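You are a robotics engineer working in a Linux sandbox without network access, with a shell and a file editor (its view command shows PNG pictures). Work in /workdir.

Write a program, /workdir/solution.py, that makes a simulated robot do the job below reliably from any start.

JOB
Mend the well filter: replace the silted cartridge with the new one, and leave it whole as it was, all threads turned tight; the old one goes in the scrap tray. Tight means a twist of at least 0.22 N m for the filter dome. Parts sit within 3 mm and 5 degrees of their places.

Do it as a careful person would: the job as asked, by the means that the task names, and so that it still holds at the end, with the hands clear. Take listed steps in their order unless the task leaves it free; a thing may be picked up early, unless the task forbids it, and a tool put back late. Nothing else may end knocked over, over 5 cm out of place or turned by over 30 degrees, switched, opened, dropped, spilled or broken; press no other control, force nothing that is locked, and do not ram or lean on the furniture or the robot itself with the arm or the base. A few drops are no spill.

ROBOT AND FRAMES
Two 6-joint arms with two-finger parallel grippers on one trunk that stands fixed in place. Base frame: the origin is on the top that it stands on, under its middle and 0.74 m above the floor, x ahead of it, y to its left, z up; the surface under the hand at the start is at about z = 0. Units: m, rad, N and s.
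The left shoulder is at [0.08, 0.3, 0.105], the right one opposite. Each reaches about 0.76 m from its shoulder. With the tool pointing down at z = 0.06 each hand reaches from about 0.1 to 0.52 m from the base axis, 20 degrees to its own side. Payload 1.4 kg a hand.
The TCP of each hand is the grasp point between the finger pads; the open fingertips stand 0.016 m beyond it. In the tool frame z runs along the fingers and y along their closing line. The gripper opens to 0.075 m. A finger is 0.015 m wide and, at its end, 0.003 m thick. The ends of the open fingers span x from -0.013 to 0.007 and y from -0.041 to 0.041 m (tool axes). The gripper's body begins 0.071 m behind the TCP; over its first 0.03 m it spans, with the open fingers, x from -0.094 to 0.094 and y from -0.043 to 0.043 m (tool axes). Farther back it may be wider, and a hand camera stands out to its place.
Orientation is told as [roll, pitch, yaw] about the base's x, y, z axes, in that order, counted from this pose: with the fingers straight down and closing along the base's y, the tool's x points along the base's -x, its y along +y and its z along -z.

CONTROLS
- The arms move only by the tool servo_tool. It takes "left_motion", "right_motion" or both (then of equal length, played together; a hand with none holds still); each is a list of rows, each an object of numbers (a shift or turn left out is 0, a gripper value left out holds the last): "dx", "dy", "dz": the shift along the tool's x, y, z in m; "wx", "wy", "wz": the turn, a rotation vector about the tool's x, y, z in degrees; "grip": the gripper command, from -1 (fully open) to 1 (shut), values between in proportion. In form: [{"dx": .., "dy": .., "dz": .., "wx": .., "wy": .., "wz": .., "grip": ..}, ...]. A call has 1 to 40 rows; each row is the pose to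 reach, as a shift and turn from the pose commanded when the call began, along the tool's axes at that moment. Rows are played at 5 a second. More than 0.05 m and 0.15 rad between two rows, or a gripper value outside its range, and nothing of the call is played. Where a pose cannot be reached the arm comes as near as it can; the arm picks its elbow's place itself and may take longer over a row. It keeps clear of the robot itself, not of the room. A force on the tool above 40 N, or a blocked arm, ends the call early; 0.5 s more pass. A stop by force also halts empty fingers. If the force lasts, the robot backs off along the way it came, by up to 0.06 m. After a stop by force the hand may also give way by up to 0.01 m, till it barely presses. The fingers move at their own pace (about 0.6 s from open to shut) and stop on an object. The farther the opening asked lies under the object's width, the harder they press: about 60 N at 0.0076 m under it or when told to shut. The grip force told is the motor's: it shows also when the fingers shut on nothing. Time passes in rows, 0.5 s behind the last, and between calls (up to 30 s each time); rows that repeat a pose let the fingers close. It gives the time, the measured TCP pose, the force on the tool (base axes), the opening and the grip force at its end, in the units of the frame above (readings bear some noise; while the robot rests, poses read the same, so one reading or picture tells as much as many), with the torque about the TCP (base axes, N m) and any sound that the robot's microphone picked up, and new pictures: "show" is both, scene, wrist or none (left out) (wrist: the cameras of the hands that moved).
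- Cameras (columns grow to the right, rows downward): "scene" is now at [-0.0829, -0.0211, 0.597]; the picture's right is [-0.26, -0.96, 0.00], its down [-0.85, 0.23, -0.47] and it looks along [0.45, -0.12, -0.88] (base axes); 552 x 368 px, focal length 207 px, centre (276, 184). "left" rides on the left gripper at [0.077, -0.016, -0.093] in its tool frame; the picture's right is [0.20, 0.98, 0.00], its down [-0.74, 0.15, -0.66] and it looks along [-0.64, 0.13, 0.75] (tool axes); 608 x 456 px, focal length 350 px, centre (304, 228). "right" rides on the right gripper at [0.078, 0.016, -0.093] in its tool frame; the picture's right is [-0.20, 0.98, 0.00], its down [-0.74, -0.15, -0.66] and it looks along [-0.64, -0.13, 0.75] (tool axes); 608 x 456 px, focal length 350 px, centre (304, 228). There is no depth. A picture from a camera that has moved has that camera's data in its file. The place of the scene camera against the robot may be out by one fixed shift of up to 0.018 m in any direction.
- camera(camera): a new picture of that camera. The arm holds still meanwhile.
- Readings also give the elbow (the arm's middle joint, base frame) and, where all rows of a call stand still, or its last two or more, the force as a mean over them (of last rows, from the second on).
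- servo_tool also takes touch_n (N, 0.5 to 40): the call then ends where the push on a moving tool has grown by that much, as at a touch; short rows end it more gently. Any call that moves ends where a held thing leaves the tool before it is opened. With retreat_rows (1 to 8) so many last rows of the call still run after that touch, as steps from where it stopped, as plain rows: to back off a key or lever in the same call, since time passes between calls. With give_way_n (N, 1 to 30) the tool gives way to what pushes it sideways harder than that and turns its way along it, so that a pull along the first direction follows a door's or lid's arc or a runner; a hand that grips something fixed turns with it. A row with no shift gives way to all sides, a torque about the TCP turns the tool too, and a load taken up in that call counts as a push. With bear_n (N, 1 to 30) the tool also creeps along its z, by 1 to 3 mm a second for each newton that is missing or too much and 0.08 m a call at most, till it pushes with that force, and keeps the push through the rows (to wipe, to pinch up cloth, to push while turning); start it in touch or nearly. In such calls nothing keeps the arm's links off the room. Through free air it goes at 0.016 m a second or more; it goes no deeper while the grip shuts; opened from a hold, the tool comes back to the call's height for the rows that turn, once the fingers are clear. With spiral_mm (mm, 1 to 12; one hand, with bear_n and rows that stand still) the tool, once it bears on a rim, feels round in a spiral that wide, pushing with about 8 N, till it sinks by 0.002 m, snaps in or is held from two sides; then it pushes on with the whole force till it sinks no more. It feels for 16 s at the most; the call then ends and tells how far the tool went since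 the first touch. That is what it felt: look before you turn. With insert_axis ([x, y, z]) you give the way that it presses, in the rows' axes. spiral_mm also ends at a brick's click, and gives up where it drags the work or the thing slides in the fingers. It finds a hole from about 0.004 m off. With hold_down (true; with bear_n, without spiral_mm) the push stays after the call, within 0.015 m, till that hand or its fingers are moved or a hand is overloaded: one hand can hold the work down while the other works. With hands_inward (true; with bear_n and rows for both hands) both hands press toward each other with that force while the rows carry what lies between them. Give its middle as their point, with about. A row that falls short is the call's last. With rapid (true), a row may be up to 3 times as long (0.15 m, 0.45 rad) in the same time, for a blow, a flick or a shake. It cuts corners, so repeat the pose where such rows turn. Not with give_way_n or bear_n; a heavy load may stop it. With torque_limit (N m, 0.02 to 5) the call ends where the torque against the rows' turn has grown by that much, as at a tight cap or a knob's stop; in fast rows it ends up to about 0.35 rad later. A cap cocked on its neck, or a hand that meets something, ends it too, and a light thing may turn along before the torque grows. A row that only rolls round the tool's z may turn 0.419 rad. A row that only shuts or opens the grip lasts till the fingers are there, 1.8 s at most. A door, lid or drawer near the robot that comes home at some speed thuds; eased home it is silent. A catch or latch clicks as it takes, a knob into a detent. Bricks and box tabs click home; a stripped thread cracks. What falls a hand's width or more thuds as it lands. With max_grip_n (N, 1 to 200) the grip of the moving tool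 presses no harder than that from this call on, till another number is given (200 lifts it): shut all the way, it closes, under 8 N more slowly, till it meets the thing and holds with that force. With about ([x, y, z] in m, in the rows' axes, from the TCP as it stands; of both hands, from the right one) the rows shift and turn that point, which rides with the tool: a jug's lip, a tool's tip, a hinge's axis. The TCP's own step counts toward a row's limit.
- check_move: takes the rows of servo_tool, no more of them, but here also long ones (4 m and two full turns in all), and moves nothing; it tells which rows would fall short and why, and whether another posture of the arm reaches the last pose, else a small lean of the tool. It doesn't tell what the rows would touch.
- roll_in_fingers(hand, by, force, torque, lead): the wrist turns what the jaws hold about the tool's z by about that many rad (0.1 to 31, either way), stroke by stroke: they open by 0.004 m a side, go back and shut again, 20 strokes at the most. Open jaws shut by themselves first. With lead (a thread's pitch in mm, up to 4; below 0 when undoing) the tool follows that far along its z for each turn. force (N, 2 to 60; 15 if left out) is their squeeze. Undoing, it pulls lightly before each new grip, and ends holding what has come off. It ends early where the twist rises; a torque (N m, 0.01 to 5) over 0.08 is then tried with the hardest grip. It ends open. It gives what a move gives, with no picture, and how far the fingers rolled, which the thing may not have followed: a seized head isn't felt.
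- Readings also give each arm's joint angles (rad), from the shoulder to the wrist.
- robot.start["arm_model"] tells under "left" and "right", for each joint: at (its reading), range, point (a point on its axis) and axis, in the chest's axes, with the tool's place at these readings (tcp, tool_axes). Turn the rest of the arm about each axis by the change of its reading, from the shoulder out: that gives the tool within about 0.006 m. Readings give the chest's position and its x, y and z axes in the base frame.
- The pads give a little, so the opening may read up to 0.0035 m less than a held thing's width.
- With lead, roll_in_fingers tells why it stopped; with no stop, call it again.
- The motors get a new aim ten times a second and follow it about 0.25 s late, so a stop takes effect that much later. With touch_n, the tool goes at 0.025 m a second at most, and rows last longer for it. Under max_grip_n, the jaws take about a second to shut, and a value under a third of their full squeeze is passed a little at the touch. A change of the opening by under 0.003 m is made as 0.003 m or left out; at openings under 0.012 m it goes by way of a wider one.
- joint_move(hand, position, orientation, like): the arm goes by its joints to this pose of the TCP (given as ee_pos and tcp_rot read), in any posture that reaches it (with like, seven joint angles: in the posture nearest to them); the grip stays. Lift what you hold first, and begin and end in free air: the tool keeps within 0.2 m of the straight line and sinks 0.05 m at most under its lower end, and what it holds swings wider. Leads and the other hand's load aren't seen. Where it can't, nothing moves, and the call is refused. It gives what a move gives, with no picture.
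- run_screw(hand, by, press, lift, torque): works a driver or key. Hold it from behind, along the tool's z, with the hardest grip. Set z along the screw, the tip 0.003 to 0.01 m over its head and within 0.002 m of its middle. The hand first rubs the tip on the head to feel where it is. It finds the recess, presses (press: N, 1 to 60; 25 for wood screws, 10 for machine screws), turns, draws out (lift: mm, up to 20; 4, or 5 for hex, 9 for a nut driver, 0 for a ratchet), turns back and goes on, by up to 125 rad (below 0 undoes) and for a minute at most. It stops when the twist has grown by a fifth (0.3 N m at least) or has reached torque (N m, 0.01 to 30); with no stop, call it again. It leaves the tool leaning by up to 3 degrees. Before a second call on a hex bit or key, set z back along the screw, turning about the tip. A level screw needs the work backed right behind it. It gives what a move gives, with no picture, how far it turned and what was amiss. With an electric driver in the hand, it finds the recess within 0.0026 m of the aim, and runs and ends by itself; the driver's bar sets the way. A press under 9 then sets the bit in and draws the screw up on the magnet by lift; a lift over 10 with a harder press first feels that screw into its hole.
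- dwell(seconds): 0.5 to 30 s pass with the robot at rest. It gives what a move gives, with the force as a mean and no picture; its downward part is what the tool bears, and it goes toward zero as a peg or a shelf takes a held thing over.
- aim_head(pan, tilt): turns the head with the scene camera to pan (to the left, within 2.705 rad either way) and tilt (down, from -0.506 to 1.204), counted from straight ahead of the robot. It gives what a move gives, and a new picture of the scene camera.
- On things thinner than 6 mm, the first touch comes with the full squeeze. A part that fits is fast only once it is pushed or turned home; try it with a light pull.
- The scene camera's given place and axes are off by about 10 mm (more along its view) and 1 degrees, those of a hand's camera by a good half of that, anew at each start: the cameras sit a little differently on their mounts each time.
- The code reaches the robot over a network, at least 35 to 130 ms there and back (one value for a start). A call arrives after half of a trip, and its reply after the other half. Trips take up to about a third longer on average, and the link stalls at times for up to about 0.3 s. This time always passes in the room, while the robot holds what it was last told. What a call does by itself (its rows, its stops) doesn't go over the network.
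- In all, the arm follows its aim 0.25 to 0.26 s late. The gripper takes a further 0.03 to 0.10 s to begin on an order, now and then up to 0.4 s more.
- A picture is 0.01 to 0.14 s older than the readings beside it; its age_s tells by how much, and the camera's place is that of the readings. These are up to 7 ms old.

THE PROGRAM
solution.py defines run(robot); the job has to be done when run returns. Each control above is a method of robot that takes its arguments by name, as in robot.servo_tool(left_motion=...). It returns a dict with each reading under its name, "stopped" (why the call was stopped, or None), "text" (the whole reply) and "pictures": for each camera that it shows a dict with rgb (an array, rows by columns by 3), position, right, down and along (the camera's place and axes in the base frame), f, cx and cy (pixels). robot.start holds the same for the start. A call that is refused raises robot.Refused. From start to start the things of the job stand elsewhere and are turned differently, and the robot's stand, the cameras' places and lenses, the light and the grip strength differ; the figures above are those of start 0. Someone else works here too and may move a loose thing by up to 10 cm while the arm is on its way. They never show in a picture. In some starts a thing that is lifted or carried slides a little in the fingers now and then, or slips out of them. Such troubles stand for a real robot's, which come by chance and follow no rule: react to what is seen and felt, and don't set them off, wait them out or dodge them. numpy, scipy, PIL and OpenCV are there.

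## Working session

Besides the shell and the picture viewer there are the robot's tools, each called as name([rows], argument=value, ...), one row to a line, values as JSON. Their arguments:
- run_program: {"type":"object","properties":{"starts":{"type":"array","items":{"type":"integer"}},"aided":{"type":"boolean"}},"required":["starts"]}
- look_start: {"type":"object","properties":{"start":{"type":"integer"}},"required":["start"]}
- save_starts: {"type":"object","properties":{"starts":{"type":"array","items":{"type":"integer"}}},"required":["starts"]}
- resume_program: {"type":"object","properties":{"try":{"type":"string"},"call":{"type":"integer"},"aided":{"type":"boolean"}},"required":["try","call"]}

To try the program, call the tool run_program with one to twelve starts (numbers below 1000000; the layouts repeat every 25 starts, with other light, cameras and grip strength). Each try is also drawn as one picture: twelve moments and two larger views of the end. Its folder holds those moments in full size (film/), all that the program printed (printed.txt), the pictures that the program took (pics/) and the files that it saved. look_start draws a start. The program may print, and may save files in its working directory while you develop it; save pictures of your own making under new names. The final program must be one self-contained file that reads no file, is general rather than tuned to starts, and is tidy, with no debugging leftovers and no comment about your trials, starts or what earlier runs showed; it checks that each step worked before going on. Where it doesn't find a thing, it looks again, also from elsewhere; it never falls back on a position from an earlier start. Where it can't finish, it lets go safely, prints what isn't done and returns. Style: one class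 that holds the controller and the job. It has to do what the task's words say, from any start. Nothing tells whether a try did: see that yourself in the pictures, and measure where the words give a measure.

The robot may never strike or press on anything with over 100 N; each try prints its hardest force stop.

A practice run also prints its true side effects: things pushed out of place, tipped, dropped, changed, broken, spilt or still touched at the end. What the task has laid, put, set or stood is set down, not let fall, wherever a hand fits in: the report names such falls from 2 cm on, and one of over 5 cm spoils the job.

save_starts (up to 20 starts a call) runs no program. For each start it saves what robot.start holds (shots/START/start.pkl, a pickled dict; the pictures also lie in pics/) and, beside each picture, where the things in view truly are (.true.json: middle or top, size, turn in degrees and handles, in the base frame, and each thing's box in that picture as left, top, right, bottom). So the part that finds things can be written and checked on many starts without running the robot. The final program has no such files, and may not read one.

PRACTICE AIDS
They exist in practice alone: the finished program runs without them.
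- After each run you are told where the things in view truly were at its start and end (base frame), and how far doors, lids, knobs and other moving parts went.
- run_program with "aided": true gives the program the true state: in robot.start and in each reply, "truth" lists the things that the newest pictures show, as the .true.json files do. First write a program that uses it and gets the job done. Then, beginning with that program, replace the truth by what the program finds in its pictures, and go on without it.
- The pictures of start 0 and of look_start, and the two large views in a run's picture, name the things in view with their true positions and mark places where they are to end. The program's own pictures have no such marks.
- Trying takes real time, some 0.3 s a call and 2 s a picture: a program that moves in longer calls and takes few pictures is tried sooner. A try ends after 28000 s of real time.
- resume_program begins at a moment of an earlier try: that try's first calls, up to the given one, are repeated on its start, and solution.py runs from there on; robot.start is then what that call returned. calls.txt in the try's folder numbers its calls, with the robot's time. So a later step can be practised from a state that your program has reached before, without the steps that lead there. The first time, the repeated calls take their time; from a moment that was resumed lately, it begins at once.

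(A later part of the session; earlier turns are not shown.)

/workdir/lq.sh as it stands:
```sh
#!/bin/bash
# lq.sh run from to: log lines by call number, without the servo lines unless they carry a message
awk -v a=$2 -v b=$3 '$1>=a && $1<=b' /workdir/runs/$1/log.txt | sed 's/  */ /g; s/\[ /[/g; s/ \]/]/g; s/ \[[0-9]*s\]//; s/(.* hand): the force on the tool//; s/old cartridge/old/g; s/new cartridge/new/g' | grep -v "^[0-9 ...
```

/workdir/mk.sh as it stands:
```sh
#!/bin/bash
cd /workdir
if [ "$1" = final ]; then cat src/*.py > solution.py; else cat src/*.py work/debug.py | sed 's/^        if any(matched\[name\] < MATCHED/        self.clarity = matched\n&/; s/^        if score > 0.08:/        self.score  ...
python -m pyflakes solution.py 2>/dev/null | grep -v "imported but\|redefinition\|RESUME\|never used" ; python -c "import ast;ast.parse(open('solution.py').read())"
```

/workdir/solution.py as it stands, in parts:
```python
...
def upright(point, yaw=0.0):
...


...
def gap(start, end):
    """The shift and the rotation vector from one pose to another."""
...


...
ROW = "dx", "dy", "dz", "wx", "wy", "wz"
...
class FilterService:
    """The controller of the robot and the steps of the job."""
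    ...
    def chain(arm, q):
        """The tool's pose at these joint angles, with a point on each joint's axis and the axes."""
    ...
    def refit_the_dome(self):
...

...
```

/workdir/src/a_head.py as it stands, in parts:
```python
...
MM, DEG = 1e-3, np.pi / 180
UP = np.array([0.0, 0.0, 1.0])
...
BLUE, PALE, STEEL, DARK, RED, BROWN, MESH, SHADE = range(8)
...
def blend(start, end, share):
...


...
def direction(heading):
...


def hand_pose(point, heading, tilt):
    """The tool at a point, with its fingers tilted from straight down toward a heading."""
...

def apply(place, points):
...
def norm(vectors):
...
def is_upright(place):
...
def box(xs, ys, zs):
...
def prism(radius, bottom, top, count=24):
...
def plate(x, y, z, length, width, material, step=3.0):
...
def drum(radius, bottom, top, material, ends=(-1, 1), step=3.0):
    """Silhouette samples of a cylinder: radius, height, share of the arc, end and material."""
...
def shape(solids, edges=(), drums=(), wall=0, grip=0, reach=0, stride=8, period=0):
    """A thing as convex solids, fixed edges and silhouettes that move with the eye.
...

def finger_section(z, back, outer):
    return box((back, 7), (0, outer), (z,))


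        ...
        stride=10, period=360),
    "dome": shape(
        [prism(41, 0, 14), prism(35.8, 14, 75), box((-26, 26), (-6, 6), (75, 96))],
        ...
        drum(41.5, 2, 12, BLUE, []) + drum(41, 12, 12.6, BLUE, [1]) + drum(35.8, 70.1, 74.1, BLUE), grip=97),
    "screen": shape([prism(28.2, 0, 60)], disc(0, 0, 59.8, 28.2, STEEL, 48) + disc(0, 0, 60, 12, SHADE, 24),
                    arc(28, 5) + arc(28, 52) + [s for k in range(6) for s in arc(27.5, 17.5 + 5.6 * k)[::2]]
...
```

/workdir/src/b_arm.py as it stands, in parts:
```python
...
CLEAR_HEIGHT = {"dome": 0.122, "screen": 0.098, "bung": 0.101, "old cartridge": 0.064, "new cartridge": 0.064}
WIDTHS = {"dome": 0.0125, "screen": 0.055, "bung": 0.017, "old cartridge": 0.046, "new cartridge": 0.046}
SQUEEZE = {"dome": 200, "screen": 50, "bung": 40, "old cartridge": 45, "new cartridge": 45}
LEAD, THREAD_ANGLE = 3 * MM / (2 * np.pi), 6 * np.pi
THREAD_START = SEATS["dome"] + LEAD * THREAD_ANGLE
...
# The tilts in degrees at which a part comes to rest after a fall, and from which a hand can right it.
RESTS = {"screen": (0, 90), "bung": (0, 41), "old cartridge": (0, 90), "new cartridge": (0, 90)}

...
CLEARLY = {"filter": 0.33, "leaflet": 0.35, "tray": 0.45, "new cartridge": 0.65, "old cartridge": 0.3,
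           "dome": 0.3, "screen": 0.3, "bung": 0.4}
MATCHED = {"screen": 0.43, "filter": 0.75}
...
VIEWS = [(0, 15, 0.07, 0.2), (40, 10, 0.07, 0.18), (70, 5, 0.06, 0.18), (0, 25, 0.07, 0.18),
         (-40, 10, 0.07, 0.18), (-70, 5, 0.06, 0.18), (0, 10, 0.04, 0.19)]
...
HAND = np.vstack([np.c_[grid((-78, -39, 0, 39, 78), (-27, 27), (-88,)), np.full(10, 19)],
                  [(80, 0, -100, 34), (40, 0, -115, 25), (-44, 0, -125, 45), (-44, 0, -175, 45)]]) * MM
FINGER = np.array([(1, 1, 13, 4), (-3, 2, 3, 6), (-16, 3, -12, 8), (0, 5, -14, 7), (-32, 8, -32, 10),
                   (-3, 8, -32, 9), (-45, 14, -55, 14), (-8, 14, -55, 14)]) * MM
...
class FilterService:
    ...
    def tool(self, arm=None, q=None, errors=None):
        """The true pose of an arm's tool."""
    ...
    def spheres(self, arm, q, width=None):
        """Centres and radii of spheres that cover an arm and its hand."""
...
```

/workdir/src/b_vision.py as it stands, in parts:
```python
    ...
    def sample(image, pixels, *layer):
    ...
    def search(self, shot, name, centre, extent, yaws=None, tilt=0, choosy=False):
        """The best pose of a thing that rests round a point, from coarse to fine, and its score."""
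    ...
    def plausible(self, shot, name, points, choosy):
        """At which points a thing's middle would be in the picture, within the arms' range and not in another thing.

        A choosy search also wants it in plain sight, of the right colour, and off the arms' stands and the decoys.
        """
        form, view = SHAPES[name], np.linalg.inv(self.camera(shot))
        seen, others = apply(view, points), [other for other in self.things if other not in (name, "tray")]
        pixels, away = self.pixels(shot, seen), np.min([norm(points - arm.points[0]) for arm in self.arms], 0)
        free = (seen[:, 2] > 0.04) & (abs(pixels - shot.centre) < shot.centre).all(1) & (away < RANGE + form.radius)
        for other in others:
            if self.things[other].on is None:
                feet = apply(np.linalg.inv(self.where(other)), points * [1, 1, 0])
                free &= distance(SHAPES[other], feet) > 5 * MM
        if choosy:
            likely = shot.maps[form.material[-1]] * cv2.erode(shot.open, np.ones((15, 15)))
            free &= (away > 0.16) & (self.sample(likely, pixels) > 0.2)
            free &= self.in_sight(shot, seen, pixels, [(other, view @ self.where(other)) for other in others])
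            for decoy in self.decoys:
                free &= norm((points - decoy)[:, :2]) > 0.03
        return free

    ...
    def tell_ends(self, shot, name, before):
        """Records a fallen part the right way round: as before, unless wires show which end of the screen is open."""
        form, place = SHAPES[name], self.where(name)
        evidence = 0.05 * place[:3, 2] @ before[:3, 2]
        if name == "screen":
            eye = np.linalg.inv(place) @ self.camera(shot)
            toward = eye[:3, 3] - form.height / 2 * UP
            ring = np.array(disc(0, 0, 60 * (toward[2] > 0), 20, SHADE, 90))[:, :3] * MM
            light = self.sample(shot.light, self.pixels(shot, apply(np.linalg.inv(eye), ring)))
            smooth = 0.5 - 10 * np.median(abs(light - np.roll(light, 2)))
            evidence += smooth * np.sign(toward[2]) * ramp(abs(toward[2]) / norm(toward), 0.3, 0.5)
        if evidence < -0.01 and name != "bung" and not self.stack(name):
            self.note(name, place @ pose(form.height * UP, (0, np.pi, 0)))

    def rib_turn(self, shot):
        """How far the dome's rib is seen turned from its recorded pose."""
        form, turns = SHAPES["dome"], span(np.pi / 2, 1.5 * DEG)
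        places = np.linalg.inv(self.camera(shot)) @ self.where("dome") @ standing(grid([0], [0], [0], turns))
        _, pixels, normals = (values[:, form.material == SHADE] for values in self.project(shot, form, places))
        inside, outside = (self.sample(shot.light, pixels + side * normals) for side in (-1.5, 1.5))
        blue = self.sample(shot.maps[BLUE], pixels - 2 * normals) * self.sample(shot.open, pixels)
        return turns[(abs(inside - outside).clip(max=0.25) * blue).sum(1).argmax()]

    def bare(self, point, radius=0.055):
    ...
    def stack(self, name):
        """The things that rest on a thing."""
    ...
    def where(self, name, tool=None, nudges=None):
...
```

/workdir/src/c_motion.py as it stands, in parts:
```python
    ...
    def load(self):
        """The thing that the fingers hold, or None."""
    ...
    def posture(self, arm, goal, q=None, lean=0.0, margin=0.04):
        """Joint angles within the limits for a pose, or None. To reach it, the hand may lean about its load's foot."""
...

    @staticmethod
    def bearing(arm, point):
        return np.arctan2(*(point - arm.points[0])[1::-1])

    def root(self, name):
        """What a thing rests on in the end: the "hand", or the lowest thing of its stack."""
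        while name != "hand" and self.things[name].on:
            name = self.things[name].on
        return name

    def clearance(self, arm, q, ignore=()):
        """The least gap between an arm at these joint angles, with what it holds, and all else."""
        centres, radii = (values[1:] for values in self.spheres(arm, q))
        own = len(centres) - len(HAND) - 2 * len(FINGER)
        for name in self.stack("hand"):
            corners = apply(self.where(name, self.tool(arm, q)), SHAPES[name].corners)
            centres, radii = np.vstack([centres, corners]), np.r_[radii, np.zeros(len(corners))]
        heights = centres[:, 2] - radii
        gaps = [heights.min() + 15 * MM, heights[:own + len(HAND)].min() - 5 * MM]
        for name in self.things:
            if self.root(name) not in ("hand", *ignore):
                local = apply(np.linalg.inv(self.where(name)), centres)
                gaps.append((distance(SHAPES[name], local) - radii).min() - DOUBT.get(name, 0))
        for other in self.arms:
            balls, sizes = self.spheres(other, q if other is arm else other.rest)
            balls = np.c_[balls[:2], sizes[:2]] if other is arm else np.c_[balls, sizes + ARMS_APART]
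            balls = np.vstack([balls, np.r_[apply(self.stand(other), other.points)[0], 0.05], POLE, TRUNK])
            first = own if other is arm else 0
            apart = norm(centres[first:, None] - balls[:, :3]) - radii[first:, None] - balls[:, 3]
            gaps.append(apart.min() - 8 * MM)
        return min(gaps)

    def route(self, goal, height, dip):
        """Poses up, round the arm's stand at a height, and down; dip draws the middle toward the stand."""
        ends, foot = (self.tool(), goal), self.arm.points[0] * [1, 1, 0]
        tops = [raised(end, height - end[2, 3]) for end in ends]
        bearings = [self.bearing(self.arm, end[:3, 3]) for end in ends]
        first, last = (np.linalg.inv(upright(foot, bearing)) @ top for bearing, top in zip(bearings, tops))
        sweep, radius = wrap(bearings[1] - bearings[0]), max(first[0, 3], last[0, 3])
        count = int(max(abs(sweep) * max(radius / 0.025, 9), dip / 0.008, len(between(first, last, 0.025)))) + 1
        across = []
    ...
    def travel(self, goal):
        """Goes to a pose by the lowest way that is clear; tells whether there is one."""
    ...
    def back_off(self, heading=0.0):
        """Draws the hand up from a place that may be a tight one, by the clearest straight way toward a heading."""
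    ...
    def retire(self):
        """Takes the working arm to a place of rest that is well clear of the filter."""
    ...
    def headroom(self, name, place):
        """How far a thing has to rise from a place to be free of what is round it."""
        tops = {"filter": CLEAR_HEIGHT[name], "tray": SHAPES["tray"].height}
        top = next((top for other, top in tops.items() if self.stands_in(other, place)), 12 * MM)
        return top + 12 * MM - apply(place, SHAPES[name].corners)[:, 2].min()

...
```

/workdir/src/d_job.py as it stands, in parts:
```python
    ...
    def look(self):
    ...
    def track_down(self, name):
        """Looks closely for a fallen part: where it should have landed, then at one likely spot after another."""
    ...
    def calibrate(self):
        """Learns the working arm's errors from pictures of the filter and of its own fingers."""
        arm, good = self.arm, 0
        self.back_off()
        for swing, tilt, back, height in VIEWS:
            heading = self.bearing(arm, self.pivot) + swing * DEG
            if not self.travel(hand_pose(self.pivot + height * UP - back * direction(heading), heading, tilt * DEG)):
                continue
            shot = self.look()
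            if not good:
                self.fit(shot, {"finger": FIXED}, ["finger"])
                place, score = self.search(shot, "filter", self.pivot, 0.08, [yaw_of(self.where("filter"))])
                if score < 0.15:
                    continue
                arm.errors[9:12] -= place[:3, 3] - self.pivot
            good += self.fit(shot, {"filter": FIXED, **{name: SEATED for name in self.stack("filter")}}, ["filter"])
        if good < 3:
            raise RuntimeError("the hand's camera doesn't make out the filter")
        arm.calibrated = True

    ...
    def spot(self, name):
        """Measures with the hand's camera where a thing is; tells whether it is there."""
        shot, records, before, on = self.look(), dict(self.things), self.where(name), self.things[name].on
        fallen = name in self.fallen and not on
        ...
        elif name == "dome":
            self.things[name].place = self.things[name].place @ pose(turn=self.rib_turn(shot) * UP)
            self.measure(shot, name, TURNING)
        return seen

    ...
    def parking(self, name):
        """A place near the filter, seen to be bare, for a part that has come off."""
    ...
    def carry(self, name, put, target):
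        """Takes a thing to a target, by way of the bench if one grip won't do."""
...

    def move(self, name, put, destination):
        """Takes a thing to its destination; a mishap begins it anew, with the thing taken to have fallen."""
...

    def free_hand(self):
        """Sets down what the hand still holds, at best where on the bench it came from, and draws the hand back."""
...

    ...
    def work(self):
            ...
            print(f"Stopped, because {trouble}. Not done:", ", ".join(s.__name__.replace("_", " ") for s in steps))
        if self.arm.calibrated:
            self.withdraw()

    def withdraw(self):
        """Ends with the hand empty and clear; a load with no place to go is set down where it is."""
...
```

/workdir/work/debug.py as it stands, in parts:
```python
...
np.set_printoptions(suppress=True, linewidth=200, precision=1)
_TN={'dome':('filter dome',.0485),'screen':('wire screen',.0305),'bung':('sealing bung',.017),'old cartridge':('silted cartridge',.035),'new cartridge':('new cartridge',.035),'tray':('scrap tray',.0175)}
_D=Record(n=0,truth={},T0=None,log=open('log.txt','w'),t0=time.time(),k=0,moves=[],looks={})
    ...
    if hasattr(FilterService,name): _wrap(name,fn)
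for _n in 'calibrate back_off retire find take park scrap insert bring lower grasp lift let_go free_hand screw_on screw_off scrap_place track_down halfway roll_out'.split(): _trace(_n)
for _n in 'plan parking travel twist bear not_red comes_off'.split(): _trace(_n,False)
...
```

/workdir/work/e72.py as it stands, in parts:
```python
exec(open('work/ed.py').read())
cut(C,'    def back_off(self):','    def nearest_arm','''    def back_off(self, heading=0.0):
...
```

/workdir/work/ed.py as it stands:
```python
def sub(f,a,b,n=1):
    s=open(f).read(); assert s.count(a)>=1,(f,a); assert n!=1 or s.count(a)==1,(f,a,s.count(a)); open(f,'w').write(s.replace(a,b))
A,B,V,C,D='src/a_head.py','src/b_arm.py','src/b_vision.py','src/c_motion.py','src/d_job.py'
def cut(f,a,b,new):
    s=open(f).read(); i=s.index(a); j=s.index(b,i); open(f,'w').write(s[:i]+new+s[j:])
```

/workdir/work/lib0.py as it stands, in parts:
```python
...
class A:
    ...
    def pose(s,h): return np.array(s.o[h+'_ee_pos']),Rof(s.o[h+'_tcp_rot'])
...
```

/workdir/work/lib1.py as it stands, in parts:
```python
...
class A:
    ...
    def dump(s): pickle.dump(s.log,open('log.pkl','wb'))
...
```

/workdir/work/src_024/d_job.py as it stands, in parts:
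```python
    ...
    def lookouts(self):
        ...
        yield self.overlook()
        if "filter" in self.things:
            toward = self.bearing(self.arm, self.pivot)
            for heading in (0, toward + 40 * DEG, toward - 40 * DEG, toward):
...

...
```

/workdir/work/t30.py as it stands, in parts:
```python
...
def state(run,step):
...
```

View /workdir/work/a.png

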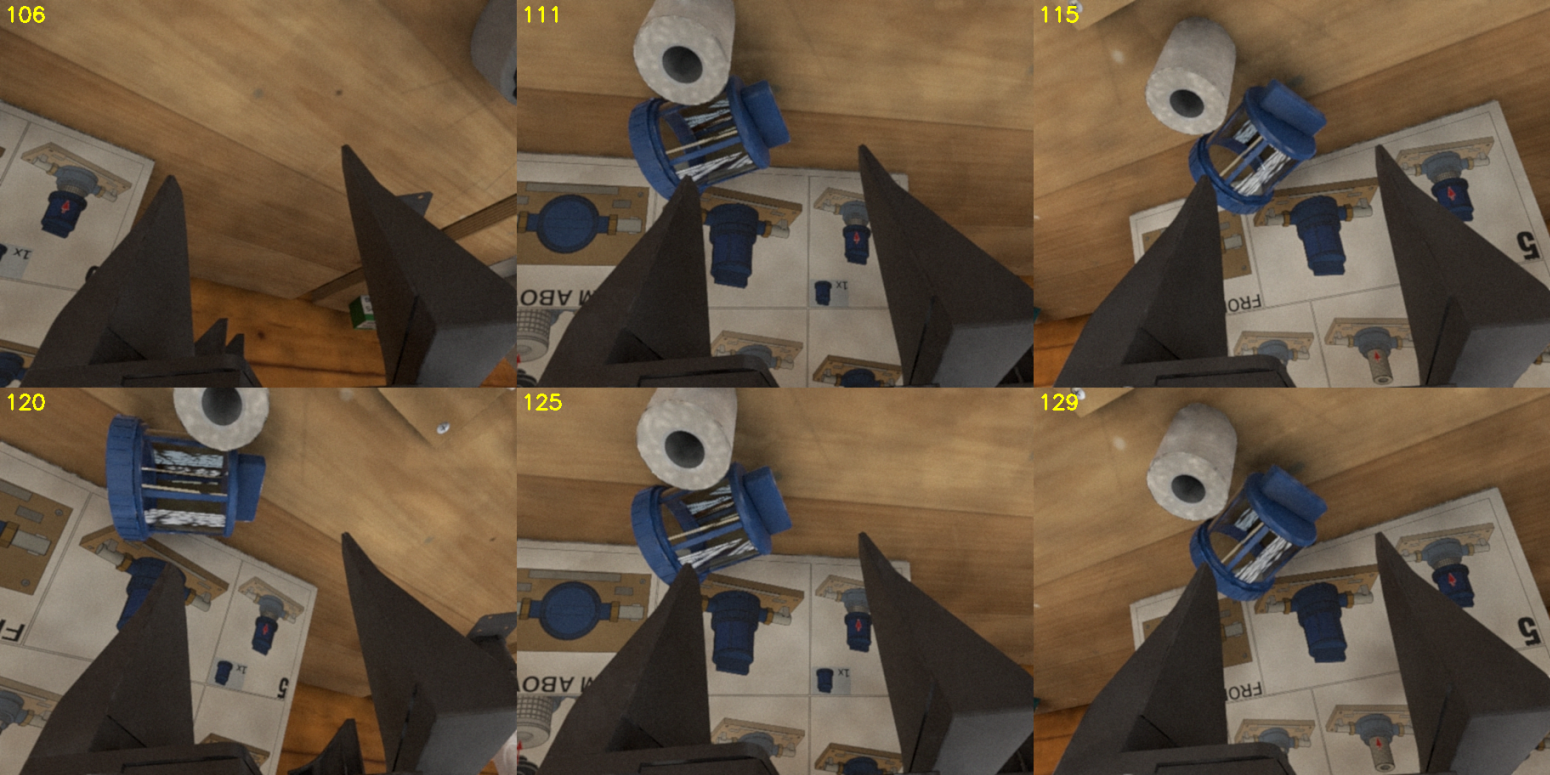

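```bash
cd /workdir && cp -r src work/src_056 && cat > work/e73.py <<'E'
exec(open('work/ed.py').read())
sub(A,'''def finger_section(z, back, outer):''','''def dome(rib, grip):
    return shape([prism(41, 0, 14), prism(35.8, 14, 75), box((-26, 26), (-6, 6), (75, 96))], rib,
                 drum(41.5, 2, 12, BLUE, []) + drum(41, 12, 12.6, BLUE, [1]) + drum(35.8, 70.1, 74.1, BLUE)
                 + ([] if rib else drum(41, 0, 0, BLUE, [-1])), grip=grip)


def finger_section(z, back, outer):''')
cut(A,'''    "dome": shape(''','''    "screen": shape''','''    "dome": dome(plate(0, 0, 95.3, 54.1, 12, SHADE) + plate(0, 0, 76.8, 54.6, 12.4, SHADE), grip=97),
    "fallen dome": dome([], grip=55),
''')
sub(B,'''WIDTHS = {"dome": 0.0125, "screen": 0.055, "bung": 0.017, "old cartridge": 0.046, "new cartridge": 0.046}
SQUEEZE = {"dome": 200, "screen": 50, "bung": 40, "old cartridge": 45, "new cartridge": 45}
''','''WIDTHS = {"dome": 0.0125, "fallen dome": 0.07, "screen": 0.055, "bung": 0.017,
          "old cartridge": 0.046, "new cartridge": 0.046}
SQUEEZE = {"dome": 200, "fallen dome": 50, "screen": 50, "bung": 40, "old cartridge": 45, "new cartridge": 45}
''')
sub(B,'''RESTS = {"screen"''','''RESTS = {"fallen dome": (0, 95), "screen"''')
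sub(B,'''"dome": 0.3, "screen": 0.3,''','''"dome": 0.3, "fallen dome": 0.3, "screen": 0.3,''')
sub(V,'''            free &= (away > 0.16) & (self.sample(likely, pixels) > 0.2)
''','''            free &= (away > 0.16) & ((self.sample(likely, pixels) > 0.2) | (name == "fallen dome"))
''')
sub(V,'''        if evidence < -0.01 and name != "bung" and not self.stack(name):''','''        if evidence < -0.01 and name not in ("bung", "fallen dome") and not self.stack(name):''')
sub(C,'''        tops = {"filter": CLEAR_HEIGHT[name], "tray"''','''        tops = {"filter": CLEAR_HEIGHT.get(name, 0.122), "tray"''')
cut(D,'    def move(self, name, put, destination):','    def free_hand','''    @staticmethod
    def persist(action, tries, remedy=lambda: None):
        """Does an action; after a mishap it applies a remedy and begins anew."""
        for _ in range(tries - 1):
            try:
                return action()
            except RuntimeError as mishap:
                print(f"Trying again, because {mishap}.")
            remedy()
        return action()

    def move(self, name, put, destination):
        """Takes a thing to its destination, unless a fall has already left it as it should be."""
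        def attempt():
            if name in self.fallen and self.root(name) != "filter":
                self.track_down(name)
            if self.things[name].on != "tray" and not (name == "fallen dome" and is_upright(self.where(name))):
                self.carry(name, put, destination())

        self.persist(attempt, 6, lambda: self.recover(name))

    def recover(self, name):
        """Empties the hand after a mishap, and takes the thing to have fallen."""
        self.persist(self.free_hand, 3)
        self.retire()
        if name != "dome":
            self.fallen.add(name)
        elif self.things[name].on is None:
            self.right_the_dome()

    def right_the_dome(self):
        """Stands the dome up if it has toppled. Till then it counts as another thing, one held round its waist."""
        name = "fallen dome"
        self.things[name] = self.things.pop("dome")
        self.fallen.add(name)
        self.move(name, self.park, lambda: self.parking(name))
        self.things["dome"] = self.things.pop(name)
        self.find_rib(self.look())

''')
sub(D,'''            self.things[name].place = self.things[name].place @ pose(turn=self.rib_turn(shot) * UP)
''','''            self.find_rib(shot)
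''')
sub(V,'''    def rib_turn(self, shot):
        """How far the dome's rib is seen turned from its recorded pose."""''','''    def find_rib(self, shot):
        """Turns the dome's recorded pose to where its rib is seen."""''')
sub(V,'''        return turns[(abs(inside - outside).clip(max=0.25) * blue).sum(1).argmax()]
''','''        turn = turns[(abs(inside - outside).clip(max=0.25) * blue).sum(1).argmax()]
        self.things["dome"].place = self.things["dome"].place @ pose(turn=turn * UP)
''')
sub(D,'''        self.back_off()
        for swing, tilt, back, height in VIEWS:
            heading = self.bearing(arm, self.pivot) + swing * DEG
            if not self.travel(hand_pose(self.pivot + height * UP - back * direction(heading), heading, tilt * DEG)):
                continue
''','''        beyond = max(norm(self.pivot - arm.points[0]) - 0.47, 0)
        self.back_off()
        for swing, tilt, back, height in VIEWS:
            heading = self.bearing(arm, self.pivot) + swing * DEG / (1 + beyond / 0.05)
            point = self.pivot + height * UP - (back + 1.5 * beyond) * direction(heading)
            if not self.travel(hand_pose(point, heading, tilt * DEG + 2.5 * beyond)):
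                continue
''')
sub(D,'''        if self.arm.calibrated:
            self.withdraw()''','''        if "filter" in self.things:
            self.withdraw()''')
E
python work/e73.py; sed -i "s/_TN={'dome':('filter dome',.0485),/_TN={'dome':('filter dome',.0485),'fallen dome':('filter dome',.0485),/; s/ halfway roll_out'/ halfway roll_out recover right_the_dome'/" work/debug.py; ./mk.sh
cat > work/t116.py <<'E'
exec(open('work/t30.py').read())
v=state('056_start310','refit_the_dome'); arm=v.arms[0]; v.arm=arm; v.things={}
for away in (0.44,0.47,0.51,0.534,0.56,0.70):
    pivot=arm.points[0]*[1,1,0]+away*direction(-0.9); beyond=max(away-0.47,0); out=[]
    for swing,tilt,back,height in VIEWS:
        heading=-0.9+swing*DEG/(1+beyond/0.05); point=pivot+height*UP-(back+1.5*beyond)*direction(heading)
        g=hand_pose(point,heading,tilt*DEG+2.5*beyond); q=v.posture(arm,g,arm.zero,25*DEG)
        if q is None: out.append('   --    '); continue
        C=v.tool(arm,q)@arm.mount; s=apply(np.linalg.inv(C),pivot[None]+0.03*UP)[0]; out.append(f"{s[0]/s[2]*350+304:4.0f},{s[1]/s[2]*350+228:4.0f}")
    print(away,out)
E
python work/t116.py
```

```text
0.44 [' 298,  96', ' 301, 126', ' 324, 140', ' 304,  73', ' 286, 123', ' 260, 128', ' 304,  72']
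0.47 [' 298,  92', ' 315, 117', ' 343, 142', ' 304,  73', ' 276, 110', ' 241, 122', ' 311,  39']
0.51 [' 290, 128', ' 284, 164', ' 308, 159', ' 295, 104', ' 284, 164', ' 264, 152', ' 291, 131']
0.534 [' 287, 139', ' 281, 176', ' 283, 186', ' 292, 114', ' 281, 176', ' 277, 185', ' 287, 147']
0.56 [' 284, 146', ' 279, 183', ' 277, 198', ' 290, 118', ' 279, 183', ' 277, 198', ' 284, 158']
0.7 [' 284, 120', ' 278, 158', ' 274, 180', ' 291,  80', ' 278, 158', ' 274, 180', ' 280, 145']
```

```bash
cd /workdir && ./mk.sh 056_start310 refit_the_dome && cat >> solution.py <<'E'
LOOK=254; FALLEN=[]; FIRST='setattr(_D,"T0",upright([0.283,-0.212,0],-45*DEG)),v.recover("dome"),FilterService.refit_the_dome(v)'
E
sed -n 250,256p runs/056_start310/calls.txt | cut -c1-120
```

```text
250 429.0 s servo_tool
251 429.8 s servo_tool
252 434.1 s servo_tool
253 440.1 s servo_tool
254 440.1 s camera
255 442.7 s servo_tool
256 442.8 s camera
```

resume_program(try="056_start310", call=253, aided=true)

```text
start 310: the program ran to its end; ended at 1165 s after 271 calls; force stops 0; side effects: none; picture: runs/057_start310/film.png
truly, at the start (base frame, m): new cartridge middle [0.386, -0.152, 0.035], turned -138.0 degrees; wire screen middle [0.283, -0.212, 0.071], turned -45.0 degrees; filter dome middle [0.283, -0.212, 0.102], turned -44.0 degrees; scrap top [0.429, -0.431, 0.004], turned -54.0 degrees; scrap tray middle [0.429, -0.431, 0.018], turned -54.0 degrees; leaflet middle [0.555, -0.002, 0.133], turned -45.0 degrees
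truly, at the end (base frame, m): new cartridge middle [0.283, -0.211, 0.063], turned -141.0 degrees; wire screen middle [0.283, -0.21, 0.071], turned -46.0 degrees; sealing bung middle [0.283, -0.211, 0.106], turned -46.0 degrees; filter dome middle [0.081, 0.1, 0.038], turned 145.0 degrees; silted cartridge middle [0.43, -0.432, 0.039], turned -85.0 degrees; scrap top [0.429, -0.431, 0.004], turned -54.0 degrees; scrap tray middle [0.429, -0.431, 0.018], turned -54.0 degrees; leaflet middle [0.555, -0.002, 0.133], turned -45.0 degrees
Trying again, because the fallen dome couldn't be taken.
Trying again, because the fallen dome couldn't be taken.
Trying again, because the fallen dome couldn't be taken.
Trying again, because the fallen dome couldn't be taken.
Trying again, because the fallen dome is nowhere to be seen.
Stopped, because the fallen dome couldn't be taken. Not done: refit the dome, tighten the dome, scrap the old cartridge
calls 524 real 1546
```

```bash
cd /workdir && ./lq.sh 057_start310 250 330 150 | head -100; ls runs/057_start310/study*.jpg | head -20
```

```text
253 ===== refit_the_dome
253 RECOVER dome
253 FREE_HAND
255 RETIRE
256 RIGHT_THE_DOME
256 TRACK_DOWN fallen dome
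258 search fallen dome 95 hand 0.2 [53.9 28.5 42.2] 94
258 study fallen dome False [0.06, 0.05] [34.7 57.2 48.] axis [0. 0. 10.] err[241. -252. 10.5] tilt 0.0/95
260 search fallen dome 0 hand 0.14 [-124.1 262.2 0.] 0
260 search fallen dome 0 hand 0.14 [-124.1 262.2 0.] 0
260 search fallen dome 95 hand 0.23 [-153.5 260.3 42.2] 18
260 study fallen dome False [0.07, 0.03] [-126. 257. 48.] axis [0. 0. 10.] err[80.3 -52.2 10.5] tilt 0.0/95
262 search fallen dome 95 hand 0.28 [17.4 24.3 42.2] 70
262 study fallen dome False [-0.01, 0.09] [32.4 68.9 38.] axis [4.5 8.9 -0.9] err[238.9 -239.9 -0.] tilt 95.0/95
262 FIND fallen dome
263 search fallen dome 0 scene 0.07 [-171.5 293. 0.] 0
263 search fallen dome 95 scene 0.27 [-49.1 13.5 42.2] -143
265 search fallen dome 0 hand 0.14 [170.5 167. 0.] 0
265 search fallen dome 95 hand 0.1 [138. 193. 42.2] -34
266 search fallen dome 0 scene 0.12 [286.5 63. 0.] 0
266 search fallen dome 95 scene 0.26 [305.1 93.1 42.2] -118
268 search fallen dome 0 hand 0.29 [-234.5 303. 0.] 0
268 search fallen dome 95 hand 0.65 [-232.2 272.8 42.2] 53
268 travel -> False
268 RETIRE
269 CALIBRATE
269 BACK_OFF
272 fit True {'finger': 0.97} tool [0. 0. -0.] moved 
272 search filter 0 hand 0.27 [-11.2 -70. 0.] -46
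272 fit True {'filter': 0.9, 'new ca': 0.0, 'screen': 0.61, 'bung': 0.83} tool [-4.8 -48.9 -12.6] moved [0. 0. 0.] 
274 fit True {'filter': 0.9, 'new ca': 0.0, 'screen': 0.75, 'bung': 0.94} tool [2.6 1.2 3.5] moved [0. 0. 0.] 
274 travel -> False
276 fit True {'filter': 0.9, 'new ca': 0.0, 'screen': 0.74, 'bung': 0.75} tool [-0.7 -1.1 -1.9] moved [0. 0. 0.] 
278 fit True {'filter': 0.87, 'new ca': 0.0, 'screen': 0.82, 'bung': 0.85} tool [-0.8 -0.5 0.7] moved [0. 0. 0.] 
280 fit True {'filter': 0.85, 'new ca': 0.0, 'screen': 0.7, 'bung': 0.94} tool [-0.5 -0.5 0.2] moved [0. 0. 0.] 
282 fit True {'filter': 0.9, 'new ca': 0.0, 'screen': 0.72, 'bung': 0.84} tool [0.9 0.3 -0.1] moved [0. 0. 0.] 
284 search fallen dome 0 hand 0.24 [-213.5 340. 0.] 0
284 search fallen dome 95 hand 0.62 [-236.3 267.8 42.2] 57
284 study fallen dome True [0.12, 0.47] [-209.4 309.5 38.] axis [5.6 8.2 -0.9] err[-2.8 0.7 -0.] tilt 95.0/95
285 parking -> @[181.8 59.3 0.]
285 TAKE fallen dome @[181.8 59.3 0.]
285 plan -> (left 0.873 0.972)
287 search fallen dome 0 hand 0.61 [-201.4 276.5 0.] 0
287 search fallen dome 95 hand 0.73 [-237.1 274.6 42.2] 55
287 study fallen dome True [0.27, 0.43] [-210.5 313.2 38.] axis [5.8 8.1 -0.9] err[-3.9 4.4 -0.] tilt 95.0/95
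288 t=552 l n=2 [-214.4 304.2 87.] yaw 55 tilt 44.7 F [-3 -1 0] Mz 0.03 w 0.075 left hand out of reach, approached as far as the arm can: row 2 (row 2
288 GRASP fallen dome @[78. 110.9 37.4]
289 t=553 l n=6 touch_n=10 [-215.2 304.5 87.1] yaw 55 tilt 44.8 F [-4 -1 0] Mz 0.06 w 0.075 left hand out of reach, approached as far as the arm can: 
290 t=554 l n=3 bear_n=8 [-216. 304.4 86.5] yaw 55 tilt 44.7 F [-1 0 2] Mz 0.0 w 0.075 left hand out of reach, approached as far as the arm can: row 1
290 grasp -> False
291 t=555 l n=1 [-214.6 305.1 86.7] yaw 55 tilt 44.9 F [-3 -1 1] Mz 0.09 w 0.075 left hand out of reach, approached as far as the arm can: row 1 (row 
291 plan -> (left 0.873 0.951)
293 search fallen dome 0 hand 0.66 [-204.5 278.2 0.] 0
293 search fallen dome 95 hand 0.72 [-238.3 275.6 42.2] 56
293 study fallen dome True [0.31, 0.45] [-210.4 313.2 38.] axis [5.7 8.2 -0.9] err[-3.8 4.4 -0.] tilt 95.0/95
294 t=560 l n=2 [-216.6 306.1 87.4] yaw 55 tilt 44.8 F [-2 -2 0] Mz 0.12 w 0.075 left hand out of reach, approached as far as the arm can: row 2 (row 
294 GRASP fallen dome @[78.1 110.9 37.4]
295 t=561 l n=6 touch_n=10 [-216.9 306.6 87.4] yaw 55 tilt 44.9 F [-3 -2 1] Mz 0.08 w 0.075 left hand out of reach, approached as far as the arm can: 
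296 t=562 l n=3 bear_n=8 [-216.9 306.6 87.2] yaw 55 tilt 44.9 F [-2 -2 1] Mz 0.05 w 0.075 left hand out of reach, approached as far as the arm can: ro
296 grasp -> False
297 t=562 l n=1 [-216.2 307.5 86.9] yaw 55 tilt 44.9 F [-2 -1 2] Mz 0.06 w 0.075 left hand out of reach, approached as far as the arm can: row 1 (row 
297 plan -> (left 0.873 0.966)
299 search fallen dome 0 hand 0.7 [-180.4 313.2 0.] 0
299 search fallen dome 95 hand 0.71 [-239.2 275.6 42.2] 56
299 study fallen dome True [0.31, 0.43] [-211.5 313.4 38.] axis [5.6 8.2 -0.9] err[-4.9 4.6 -0.] tilt 95.0/95
300 t=568 l n=2 [-216. 303.9 87.9] yaw 56 tilt 45.2 F [-1 0 0] Mz 0.07 w 0.075 left hand out of reach, approached as far as the arm can: row 1 (row 1:
300 GRASP fallen dome @[76.9 111.2 37.4]
301 t=568 l n=6 touch_n=10 [-217.5 304.8 87.2] yaw 55 tilt 45.3 F [-3 -1 0] Mz 0.08 w 0.075 left hand out of reach, approached as far as the arm can: 
302 t=569 l n=3 bear_n=8 [-217.5 304.9 87.] yaw 55 tilt 45.2 F [-2 -2 2] Mz 0.11 w 0.075 left hand out of reach, approached as far as the arm can: row
302 grasp -> False
303 t=570 l n=1 [-216.9 305.9 87.] yaw 55 tilt 45.3 F [-2 -1 1] Mz 0.08 w 0.075 left hand out of reach, approached as far as the arm can: row 1 (row 1
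303 plan -> (left 0.873 0.976)
305 search fallen dome 0 hand 0.69 [-182.5 314.4 0.] 0
305 search fallen dome 95 hand 0.71 [-237.3 274.5 42.2] 55
305 study fallen dome True [0.23, 0.42] [-210.9 313.1 38.] axis [5.7 8.2 -0.9] err[-4.4 4.3 -0.] tilt 95.0/95
306 t=575 l n=2 [-216.3 306.7 87.1] yaw 56 tilt 45.1 F [-2 -1 1] Mz 0.09 w 0.075 left hand out of reach, approached as far as the arm can: row 2 (row 
306 GRASP fallen dome @[77.5 110.8 37.4]
307 t=576 l n=6 touch_n=10 [-217. 307.2 86.9] yaw 55 tilt 45.1 F [1 -1 0] Mz 0.09 w 0.075 left hand out of reach, approached as far as the arm can: ro
308 t=576 l n=3 bear_n=8 [-217. 307.2 86.9] yaw 55 tilt 45.1 F [0 -2 0] Mz 0.05 w 0.075 left hand out of reach, approached as far as the arm can: row 
308 grasp -> False
309 t=577 l n=1 [-217. 307.2 86.9] yaw 55 tilt 45.1 F [0 0 1] Mz 0.07 w 0.075 left hand out of reach, approached as far as the arm can: row 1 (row 1: 
309 plan -> (left 0.873 0.966)
311 search fallen dome 0 hand 0.66 [-208.9 273.1 0.] 0
311 search fallen dome 95 hand 0.71 [-237.7 275.2 42.2] 55
311 study fallen dome True [0.3, 0.4] [-210.5 312.9 38.] axis [5.8 8.1 -0.9] err[-4. 4.1 -0.] tilt 95.0/95
312 t=582 l n=2 [-216.3 304. 87.9] yaw 56 tilt 44.8 F [-1 -1 2] Mz 0.08 w 0.075 left hand out of reach, approached as far as the arm can: row 1 (row 1
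312 GRASP fallen dome @[78. 110.6 37.4]
313 t=583 l n=6 touch_n=10 [-217.7 305.5 87.1] yaw 55 tilt 44.8 F [-3 -1 0] Mz 0.07 w 0.075 left hand out of reach, approached as far as the arm can: 
314 t=584 l n=3 bear_n=8 [-217.6 305.6 86.7] yaw 55 tilt 44.8 F [-2 -1 0] Mz 0.06 w 0.075 left hand out of reach, approached as far as the arm can: ro
314 grasp -> False
315 t=585 l n=1 [-217.3 305.8 86.4] yaw 55 tilt 44.8 F [-2 -1 2] Mz 0.07 w 0.075 left hand out of reach, approached as far as the arm can: row 1 (row 
315 plan -> (left 0.873 0.951)
317 search fallen dome 0 hand 0.69 [-180.5 308.9 0.] 0
317 search fallen dome 95 hand 0.71 [-236.3 274. 42.2] 55
317 study fallen dome True [0.26, 0.43] [-210.4 312.9 38.] axis [5.8 8.1 -0.9] err[-3.8 4.1 -0.] tilt 95.0/95
318 t=590 l n=2 [-216.6 306.1 88.1] yaw 55 tilt 44.9 F [0 -2 1] Mz 0.05 w 0.075 left hand out of reach, approached as far as the arm can: row 2 (row 2
318 GRASP fallen dome @[78.2 110.6 37.4]
319 t=591 l n=6 touch_n=10 [-217.1 306.5 88.] yaw 54 tilt 45.0 F [0 -2 1] Mz 0.04 w 0.075 left hand out of reach, approached as far as the arm can: ro
320 t=592 l n=3 bear_n=8 [-217.1 306.5 88.] yaw 54 tilt 45.0 F [-1 -1 1] Mz 0.05 w 0.075 left hand out of reach, approached as far as the arm can: row
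320 grasp -> False
runs/057_start310/study0258.jpg
runs/057_start310/study0260.jpg
runs/057_start310/study0262.jpg
runs/057_start310/study0284.jpg
runs/057_start310/study0287.jpg
runs/057_start310/study0293.jpg
runs/057_start310/study0299.jpg
runs/057_start310/study0305.jpg
runs/057_start310/study0311.jpg
runs/057_start310/study0317.jpg
runs/057_start310/study0327.jpg
runs/057_start310/study0330.jpg
runs/057_start310/study0336.jpg
runs/057_start310/study0342.jpg
runs/057_start310/study0348.jpg
runs/057_start310/study0354.jpg
runs/057_start310/study0360.jpg
runs/057_start310/study0370.jpg
runs/057_start310/study0373.jpg
runs/057_start310/study0379.jpg
```

```bash
cd /workdir && grep -m1 "out of reach" runs/057_start310/log.txt | cut -c1-300; ./mk.sh final; cat >> solution.py <<'E'
import pickle
def run(robot):
    v=FilterService(robot); arm=v.arms[1]; v.arm=arm; out=[]
    v.back_off(); start=v.chain(arm,arm.aim)[0]
    for b in (-50,0,45,80):
      for sw in (0,45,-45,90,-90,135,-135):
        for tilt in (0,25,45,60):
          for z in (0.04,0.12):
            if tilt==0 and abs(sw)>90: continue
            P=[]
            for r in np.r_[0.3,np.arange(0.3,0.08,-0.008)]:
                h,t=(b+sw,tilt) if abs(sw)<=90 else (b+sw-180*np.sign(sw),-tilt)
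                P.append(hand_pose(arm.points[0]*[1,1,0]+r*direction(b*DEG)+z*UP,h*DEG,t*DEG))
            rows=[dict(zip(ROW,np.r_[s,t/DEG].tolist())) for s,t in (gap(np.eye(4),np.linalg.inv(start)@p) for p in P)]
            try: text=robot.check_move(right_motion=rows)['text']
            except robot.Refused as e: text='REF '+str(e)
            out.append((b,sw,tilt,z,P,text))
    pickle.dump((out,v.arms),open('probe.pkl','wb'))
    for o in out[8:11]: print(o[:4],o[5][:600])
E
```

```text
288   t=552 l n=2 [-214.4  304.2   87. ] yaw 55 tilt 44.7 F [-3 -1  0] Mz 0.03 w 0.075  left hand out of reach, approached as far as the arm can: row 2 (row 2: the arm would meet the robot's body; short by 0.021 m and 0.017 rad)
```

run_program(starts=[10], aided=true)

```text
start 10: the program ran to its end; ended at 16 s after 209 calls; force stops 0; side effects: none; picture: runs/058_start10/film.png
truly, at the start (base frame, m): new cartridge middle [0.386, -0.152, 0.035], turned -138.0 degrees; wire screen middle [0.283, -0.212, 0.071], turned -45.0 degrees; filter dome middle [0.283, -0.212, 0.102], turned -44.0 degrees; scrap top [0.429, -0.431, 0.004], turned -54.0 degrees; scrap tray middle [0.429, -0.431, 0.018], turned -54.0 degrees; leaflet middle [0.555, -0.002, 0.133], turned -45.0 degrees
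truly, at the end (base frame, m): new cartridge middle [0.386, -0.152, 0.035], turned -138.0 degrees; wire screen middle [0.283, -0.212, 0.071], turned -45.0 degrees; sealing bung middle [0.283, -0.212, 0.106], turned -45.0 degrees; filter dome middle [0.283, -0.212, 0.102], turned -44.0 degrees; scrap top [0.429, -0.431, 0.004], turned -54.0 degrees; scrap tray middle [0.429, -0.431, 0.018], turned -54.0 degrees; leaflet middle [0.555, -0.002, 0.133], turned -45.0 degrees
(-50, 45, 0, 0.04) right hand would fall short: row 26, 27, 28, 29 (row 26: the arm would meet the robot's body; short by 0.007 m and 0.0 rad; no clear posture reaches the last pose from here; it does with the tool turned by [0.401, 0.332, 0.0] rad about the base axes)
(-50, 45, 0, 0.12) right hand would fall short: row 28, 29 (row 28: the arm would meet the robot's body; short by 0.006 m and 0.0 rad; no clear posture reaches the last pose from here)
(-50, 45, 25, 0.04) right hand would fall short: row 24, 25, 26, 27, 28, 29 (row 24: the arm would meet the robot's body; short by 0.005 m and 0.0 rad; no clear posture reaches the last pose from here)
```

```bash
cd /workdir && cat > work/t117.py <<'E'
exec(open('work/t30.py').read())
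import re,collections
out,arms=pickle.load(open('runs/058_start10/probe.pkl','rb'))
v=FilterService.__new__(FilterService); v.arms=arms; v.arm=arm=arms[1]; v.things={}; v.pivot=np.zeros(3)
print(collections.Counter(re.sub(r'row \d+: ','',m) for o in out for m in re.findall(r'row \d+: [^;]*',o[5])))
D=[]
for b,sw,tilt,z,P,text in out:
    m=re.search(r'\(row (\d+): ([^;]*); short by ([\d.]+) m and ([\d.]+)',text)
    if not m: print('ok',b,sw,tilt,z,text[:60]); continue
    k=int(m.group(1))-1
    if k==0 or 'body' not in m.group(2): continue
    p=blend(P[k],P[k-1],min(1,float(m.group(3))/0.008)); q=v.posture(arm,p,arm.zero,margin=0.0)
    if q is None: continue
    c=v.clearance(arm,q); D.append((b,sw,tilt,z,q,c))
    if b in(0,): print(b,sw,tilt,z,'r',round(norm((p[:3,3]-arm.points[0])[:2])*1e3),np.round(q/DEG),'clear',round(c*1e3))
pickle.dump(D,open('work/t117.pkl','wb'))
print(np.percentile([d[5] for d in D],[0,10,50,90,100]))
E
python work/t117.py
```

```text
Counter({"the arm would meet the robot's body": 106, 'joint 4 at its end (1 is at the shoulder)': 70, 'joint 6 at its end (1 is at the shoulder)': 14, 'joint 4, 6 at its end (1 is at the shoulder)': 7, "the arm can't take that pose from this posture": 1})
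ok -50 0 0 0.12 every row is in reach
ok -50 -45 25 0.12 every row is in reach
0 0 0 0.04 r 156 [ -0. -13. 136.  57.  90.  -0.] clear -18
ok 0 0 0 0.12 every row is in reach
0 0 25 0.04 r 208 [ -0. -26. 145.  36.  90.  -0.] clear -10
0 0 25 0.12 r 147 [ -0. -43. 133.  65.  90.  -0.] clear -26
0 0 45 0.04 r 204 [ -0. -51. 162.  24.  90.  -0.] clear -15
0 0 45 0.12 r 212 [ -0. -48. 143.  40.  90.  -0.] clear -13
0 0 60 0.04 r 196 [ -0. -79. 173.  26.  90.  -0.] clear -19
0 0 60 0.12 r 223 [ -0. -61. 154.  27.  90.  -0.] clear -7
0 45 0 0.04 r 115 [ 12. -26. 144.  62.  90. -33.] clear -18
0 45 0 0.12 r 99 [ 13. -31. 128.  83.  90. -32.] clear 2
0 45 25 0.04 r 130 [-11. -43. 151.  58.  69. -54.] clear -20
0 45 25 0.12 r 89 [-18. -50. 134.  84.  68. -60.] clear -2
0 45 45 0.04 r 168 [-30. -38. 154.  49.  47. -69.] clear 13
0 45 60 0.04 r 162 [-49. -29. 156.  59.  30. -97.] clear -18
0 -45 0 0.04 r 100 [-13. -30. 146.  64.  90.  32.] clear -26
0 -45 0 0.12 r 98 [-14. -31. 128.  83.  90.  31.] clear 1
0 -45 25 0.04 r 130 [ 11. -43. 151.  58. 111.  54.] clear -20
ok 0 -45 25 0.12 every row is in reach
0 -45 45 0.04 r 132 [ 41. -44. 155.  64. 135.  84.] clear -14
0 90 0 0.04 r 131 [ 19. -29. 145.  63.  90. -71.] clear -3
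0 90 0 0.12 r 107 [ 22. -35. 130.  85.  90. -68.] clear -5
0 90 25 0.04 r 132 [ -13.  -28.  144.   69.   66. -104.] clear -1
0 -90 0 0.04 r 132 [-18. -29. 145.  63.  90.  72.] clear -2
0 -90 0 0.12 r 108 [-22. -35. 130.  85.  90.  68.] clear -4
0 -90 25 0.04 r 132 [ 13. -28. 144.  69. 114. 104.] clear -1
ok 0 135 25 0.04 every row is in reach
0 -135 25 0.04 r 108 [ 23.  -1. 136.  69.  99. -20.] clear -20
ok 45 0 0 0.12 every row is in reach
ok 45 -45 25 0.12 every row is in reach
ok 45 135 25 0.04 every row is in reach
ok 80 0 0 0.12 every row is in reach
ok 80 -45 25 0.12 every row is in reach
[-0.062 -0.02  -0.01   0.003  0.027]
```

```bash
cd /workdir && cat > work/t118.py <<'E'
exec(open('work/t30.py').read())
out,arms=pickle.load(open('runs/058_start10/probe.pkl','rb')); D=pickle.load(open('work/t117.pkl','rb'))
v=FilterService.__new__(FilterService); v.arms=arms; v.arm=arm=arms[1]; v.things={}; v.pivot=np.zeros(3)
print(arm.points*1e3)
for b,sw,tilt,z,q,c in D:
    if b not in (0,) and c<0.003: continue
    C,R=v.spheres(arm,q); own=len(C)-len(HAND)-2*len(FINGER); T=v.tool(arm,q)
    J=upright(arm.points[0]*[1,1,0],q[0]); L=apply(np.linalg.inv(J),C)
    up=norm(C[own:,None]-C[:7])-R[own:,None]-R[:7]; i,j=np.unravel_index(up.argmin(),up.shape)
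    rad=norm(L[own:,:2])-R[own:]; k=rad.argmin()
    print(b,sw,tilt,z,np.round(q/DEG),'clear',round(c*1e3),'upper',round(up.min()*1e3),(int(i),int(j)),'radial',int(k),round(rad[k]*1e3),np.round(L[own+k]*1e3))
E
python work/t118.py
```

```text
[[  60.1 -299.8   64. ]
 [  80.1 -299.7  104.9]
 [ 191.  -299.3  344.5]
 [ 441.7 -298.4  372.3]
 [ 481.7 -298.3  298.5]
 [ 442.4 -298.2  263. ]]
-50 45 45 0.04 [-73. -30. 151.  39.  49. -61.] clear 15 upper 52 (7, 0) radial 9 100 [118. -19.  47.]
-50 -90 0 0.04 [-67. -27. 144.  62.  90.  73.] clear 6 upper 14 (29, 0) radial 29 75 [87. 19. 95.]
0 0 0 0.04 [ -0. -13. 136.  57.  90.  -0.] clear -18 upper -10 (10, 0) radial 10 42 [ 76.   0. 140.]
0 0 25 0.04 [ -0. -26. 145.  36.  90.  -0.] clear -10 upper -2 (10, 0) radial 10 59 [93.  0. 97.]
0 0 25 0.12 [ -0. -43. 133.  65.  90.  -0.] clear -26 upper -18 (10, 1) radial 10 -2 [ 32.   0. 177.]
0 0 45 0.04 [ -0. -51. 162.  24.  90.  -0.] clear -15 upper 0 (10, 0) radial 10 43 [77.  0. 54.]
0 0 45 0.12 [ -0. -48. 143.  40.  90.  -0.] clear -13 upper -5 (10, 0) radial 10 51 [ 85.   0. 134.]
0 0 60 0.04 [ -0. -79. 173.  26.  90.  -0.] clear -19 upper -11 (13, 0) radial 13 21 [ 66.   0. 166.]
0 0 60 0.12 [ -0. -61. 154.  27.  90.  -0.] clear -7 upper 1 (10, 0) radial 13 48 [ 93.   0. 246.]
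0 45 0 0.04 [ 12. -26. 144.  62.  90. -33.] clear -18 upper -10 (9, 0) radial 9 35 [ 32. -44. 128.]
0 45 0 0.12 [ 13. -31. 128.  83.  90. -32.] clear 2 upper 3 (9, 2) radial 9 25 [ 16. -41. 208.]
0 45 25 0.04 [-11. -43. 151.  58.  69. -54.] clear -20 upper -12 (7, 0) radial 9 48 [ 45. -49.  87.]
0 45 25 0.12 [-18. -50. 134.  84.  68. -60.] clear -2 upper 6 (17, 0) radial 7 18 [ 28. -25. 183.]
0 45 45 0.04 [-30. -38. 154.  49.  47. -69.] clear 13 upper 21 (7, 0) radial 9 73 [ 89. -23.  47.]
0 45 60 0.04 [-49. -29. 156.  59.  30. -97.] clear -18 upper 18 (12, 0) radial 9 69 [87.  5. 16.]
0 -45 0 0.04 [-13. -30. 146.  64.  90.  32.] clear -26 upper -18 (6, 0) radial 8 25 [ 17.  41. 128.]
0 -45 0 0.12 [-14. -31. 128.  83.  90.  31.] clear 1 upper 3 (8, 2) radial 8 24 [ 15.  41. 208.]
0 -45 25 0.04 [ 11. -43. 151.  58. 111.  54.] clear -20 upper -12 (6, 0) radial 8 48 [45. 49. 87.]
0 -45 45 0.04 [ 41. -44. 155.  64. 135.  84.] clear -14 upper -6 (4, 0) radial 6 47 [66.  1. 75.]
0 90 0 0.04 [ 19. -29. 145.  63.  90. -71.] clear -3 upper 5 (21, 0) radial 21 66 [ 78. -18.  95.]
0 90 0 0.12 [ 22. -35. 130.  85.  90. -68.] clear -5 upper 3 (15, 0) radial 21 42 [ 54. -14. 175.]
0 90 25 0.04 [ -13.  -28.  144.   69.   66. -104.] clear -1 upper 7 (21, 0) radial 21 68 [82.  2. 93.]
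0 -90 0 0.04 [-18. -29. 145.  63.  90.  72.] clear -2 upper 6 (29, 0) radial 29 67 [79. 18. 95.]
0 -90 0 0.12 [-22. -35. 130.  85.  90.  68.] clear -4 upper 4 (23, 0) radial 29 43 [ 55.  14. 175.]
0 -90 25 0.04 [ 13. -28. 144.  69. 114. 104.] clear -1 upper 7 (29, 0) radial 29 68 [82. -2. 93.]
0 -135 25 0.04 [ 23.  -1. 136.  69.  99. -20.] clear -20 upper -12 (9, 1) radial 9 46 [ 58. -29. 153.]
45 0 45 0.04 [ 45. -39. 159.  15.  90.  -0.] clear 15 upper 26 (10, 0) radial 10 75 [109.   0.  54.]
45 90 0 0.04 [ 63. -27. 144.  62.  90. -72.] clear 5 upper 13 (21, 0) radial 21 74 [ 86. -19.  95.]
80 0 45 0.04 [ 80. -29. 155.   9.  90.  -0.] clear 9 upper 52 (10, 0) radial 10 104 [138.   0.  54.]
80 45 0 0.12 [ 93. -31. 128.  83.  90. -32.] clear 3 upper 4 (9, 2) radial 9 25 [ 17. -41. 208.]
80 45 45 0.04 [ 50. -38. 154.  49.  47. -69.] clear 14 upper 22 (7, 0) radial 9 74 [ 90. -23.  47.]
80 90 25 0.04 [  69.  -21.  140.   65.   65. -102.] clear 25 upper 33 (21, 0) radial 21 95 [109.   4.  93.]
80 -90 0 0.04 [ 65. -21. 141.  60.  90.  75.] clear 27 upper 35 (29, 0) radial 29 96 [108.  21.  95.]
80 135 25 0.04 [ 60.   4. 130.  69.  80.  23.] clear 4 upper 12 (8, 1) radial 8 74 [ 86.  36. 153.]
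```

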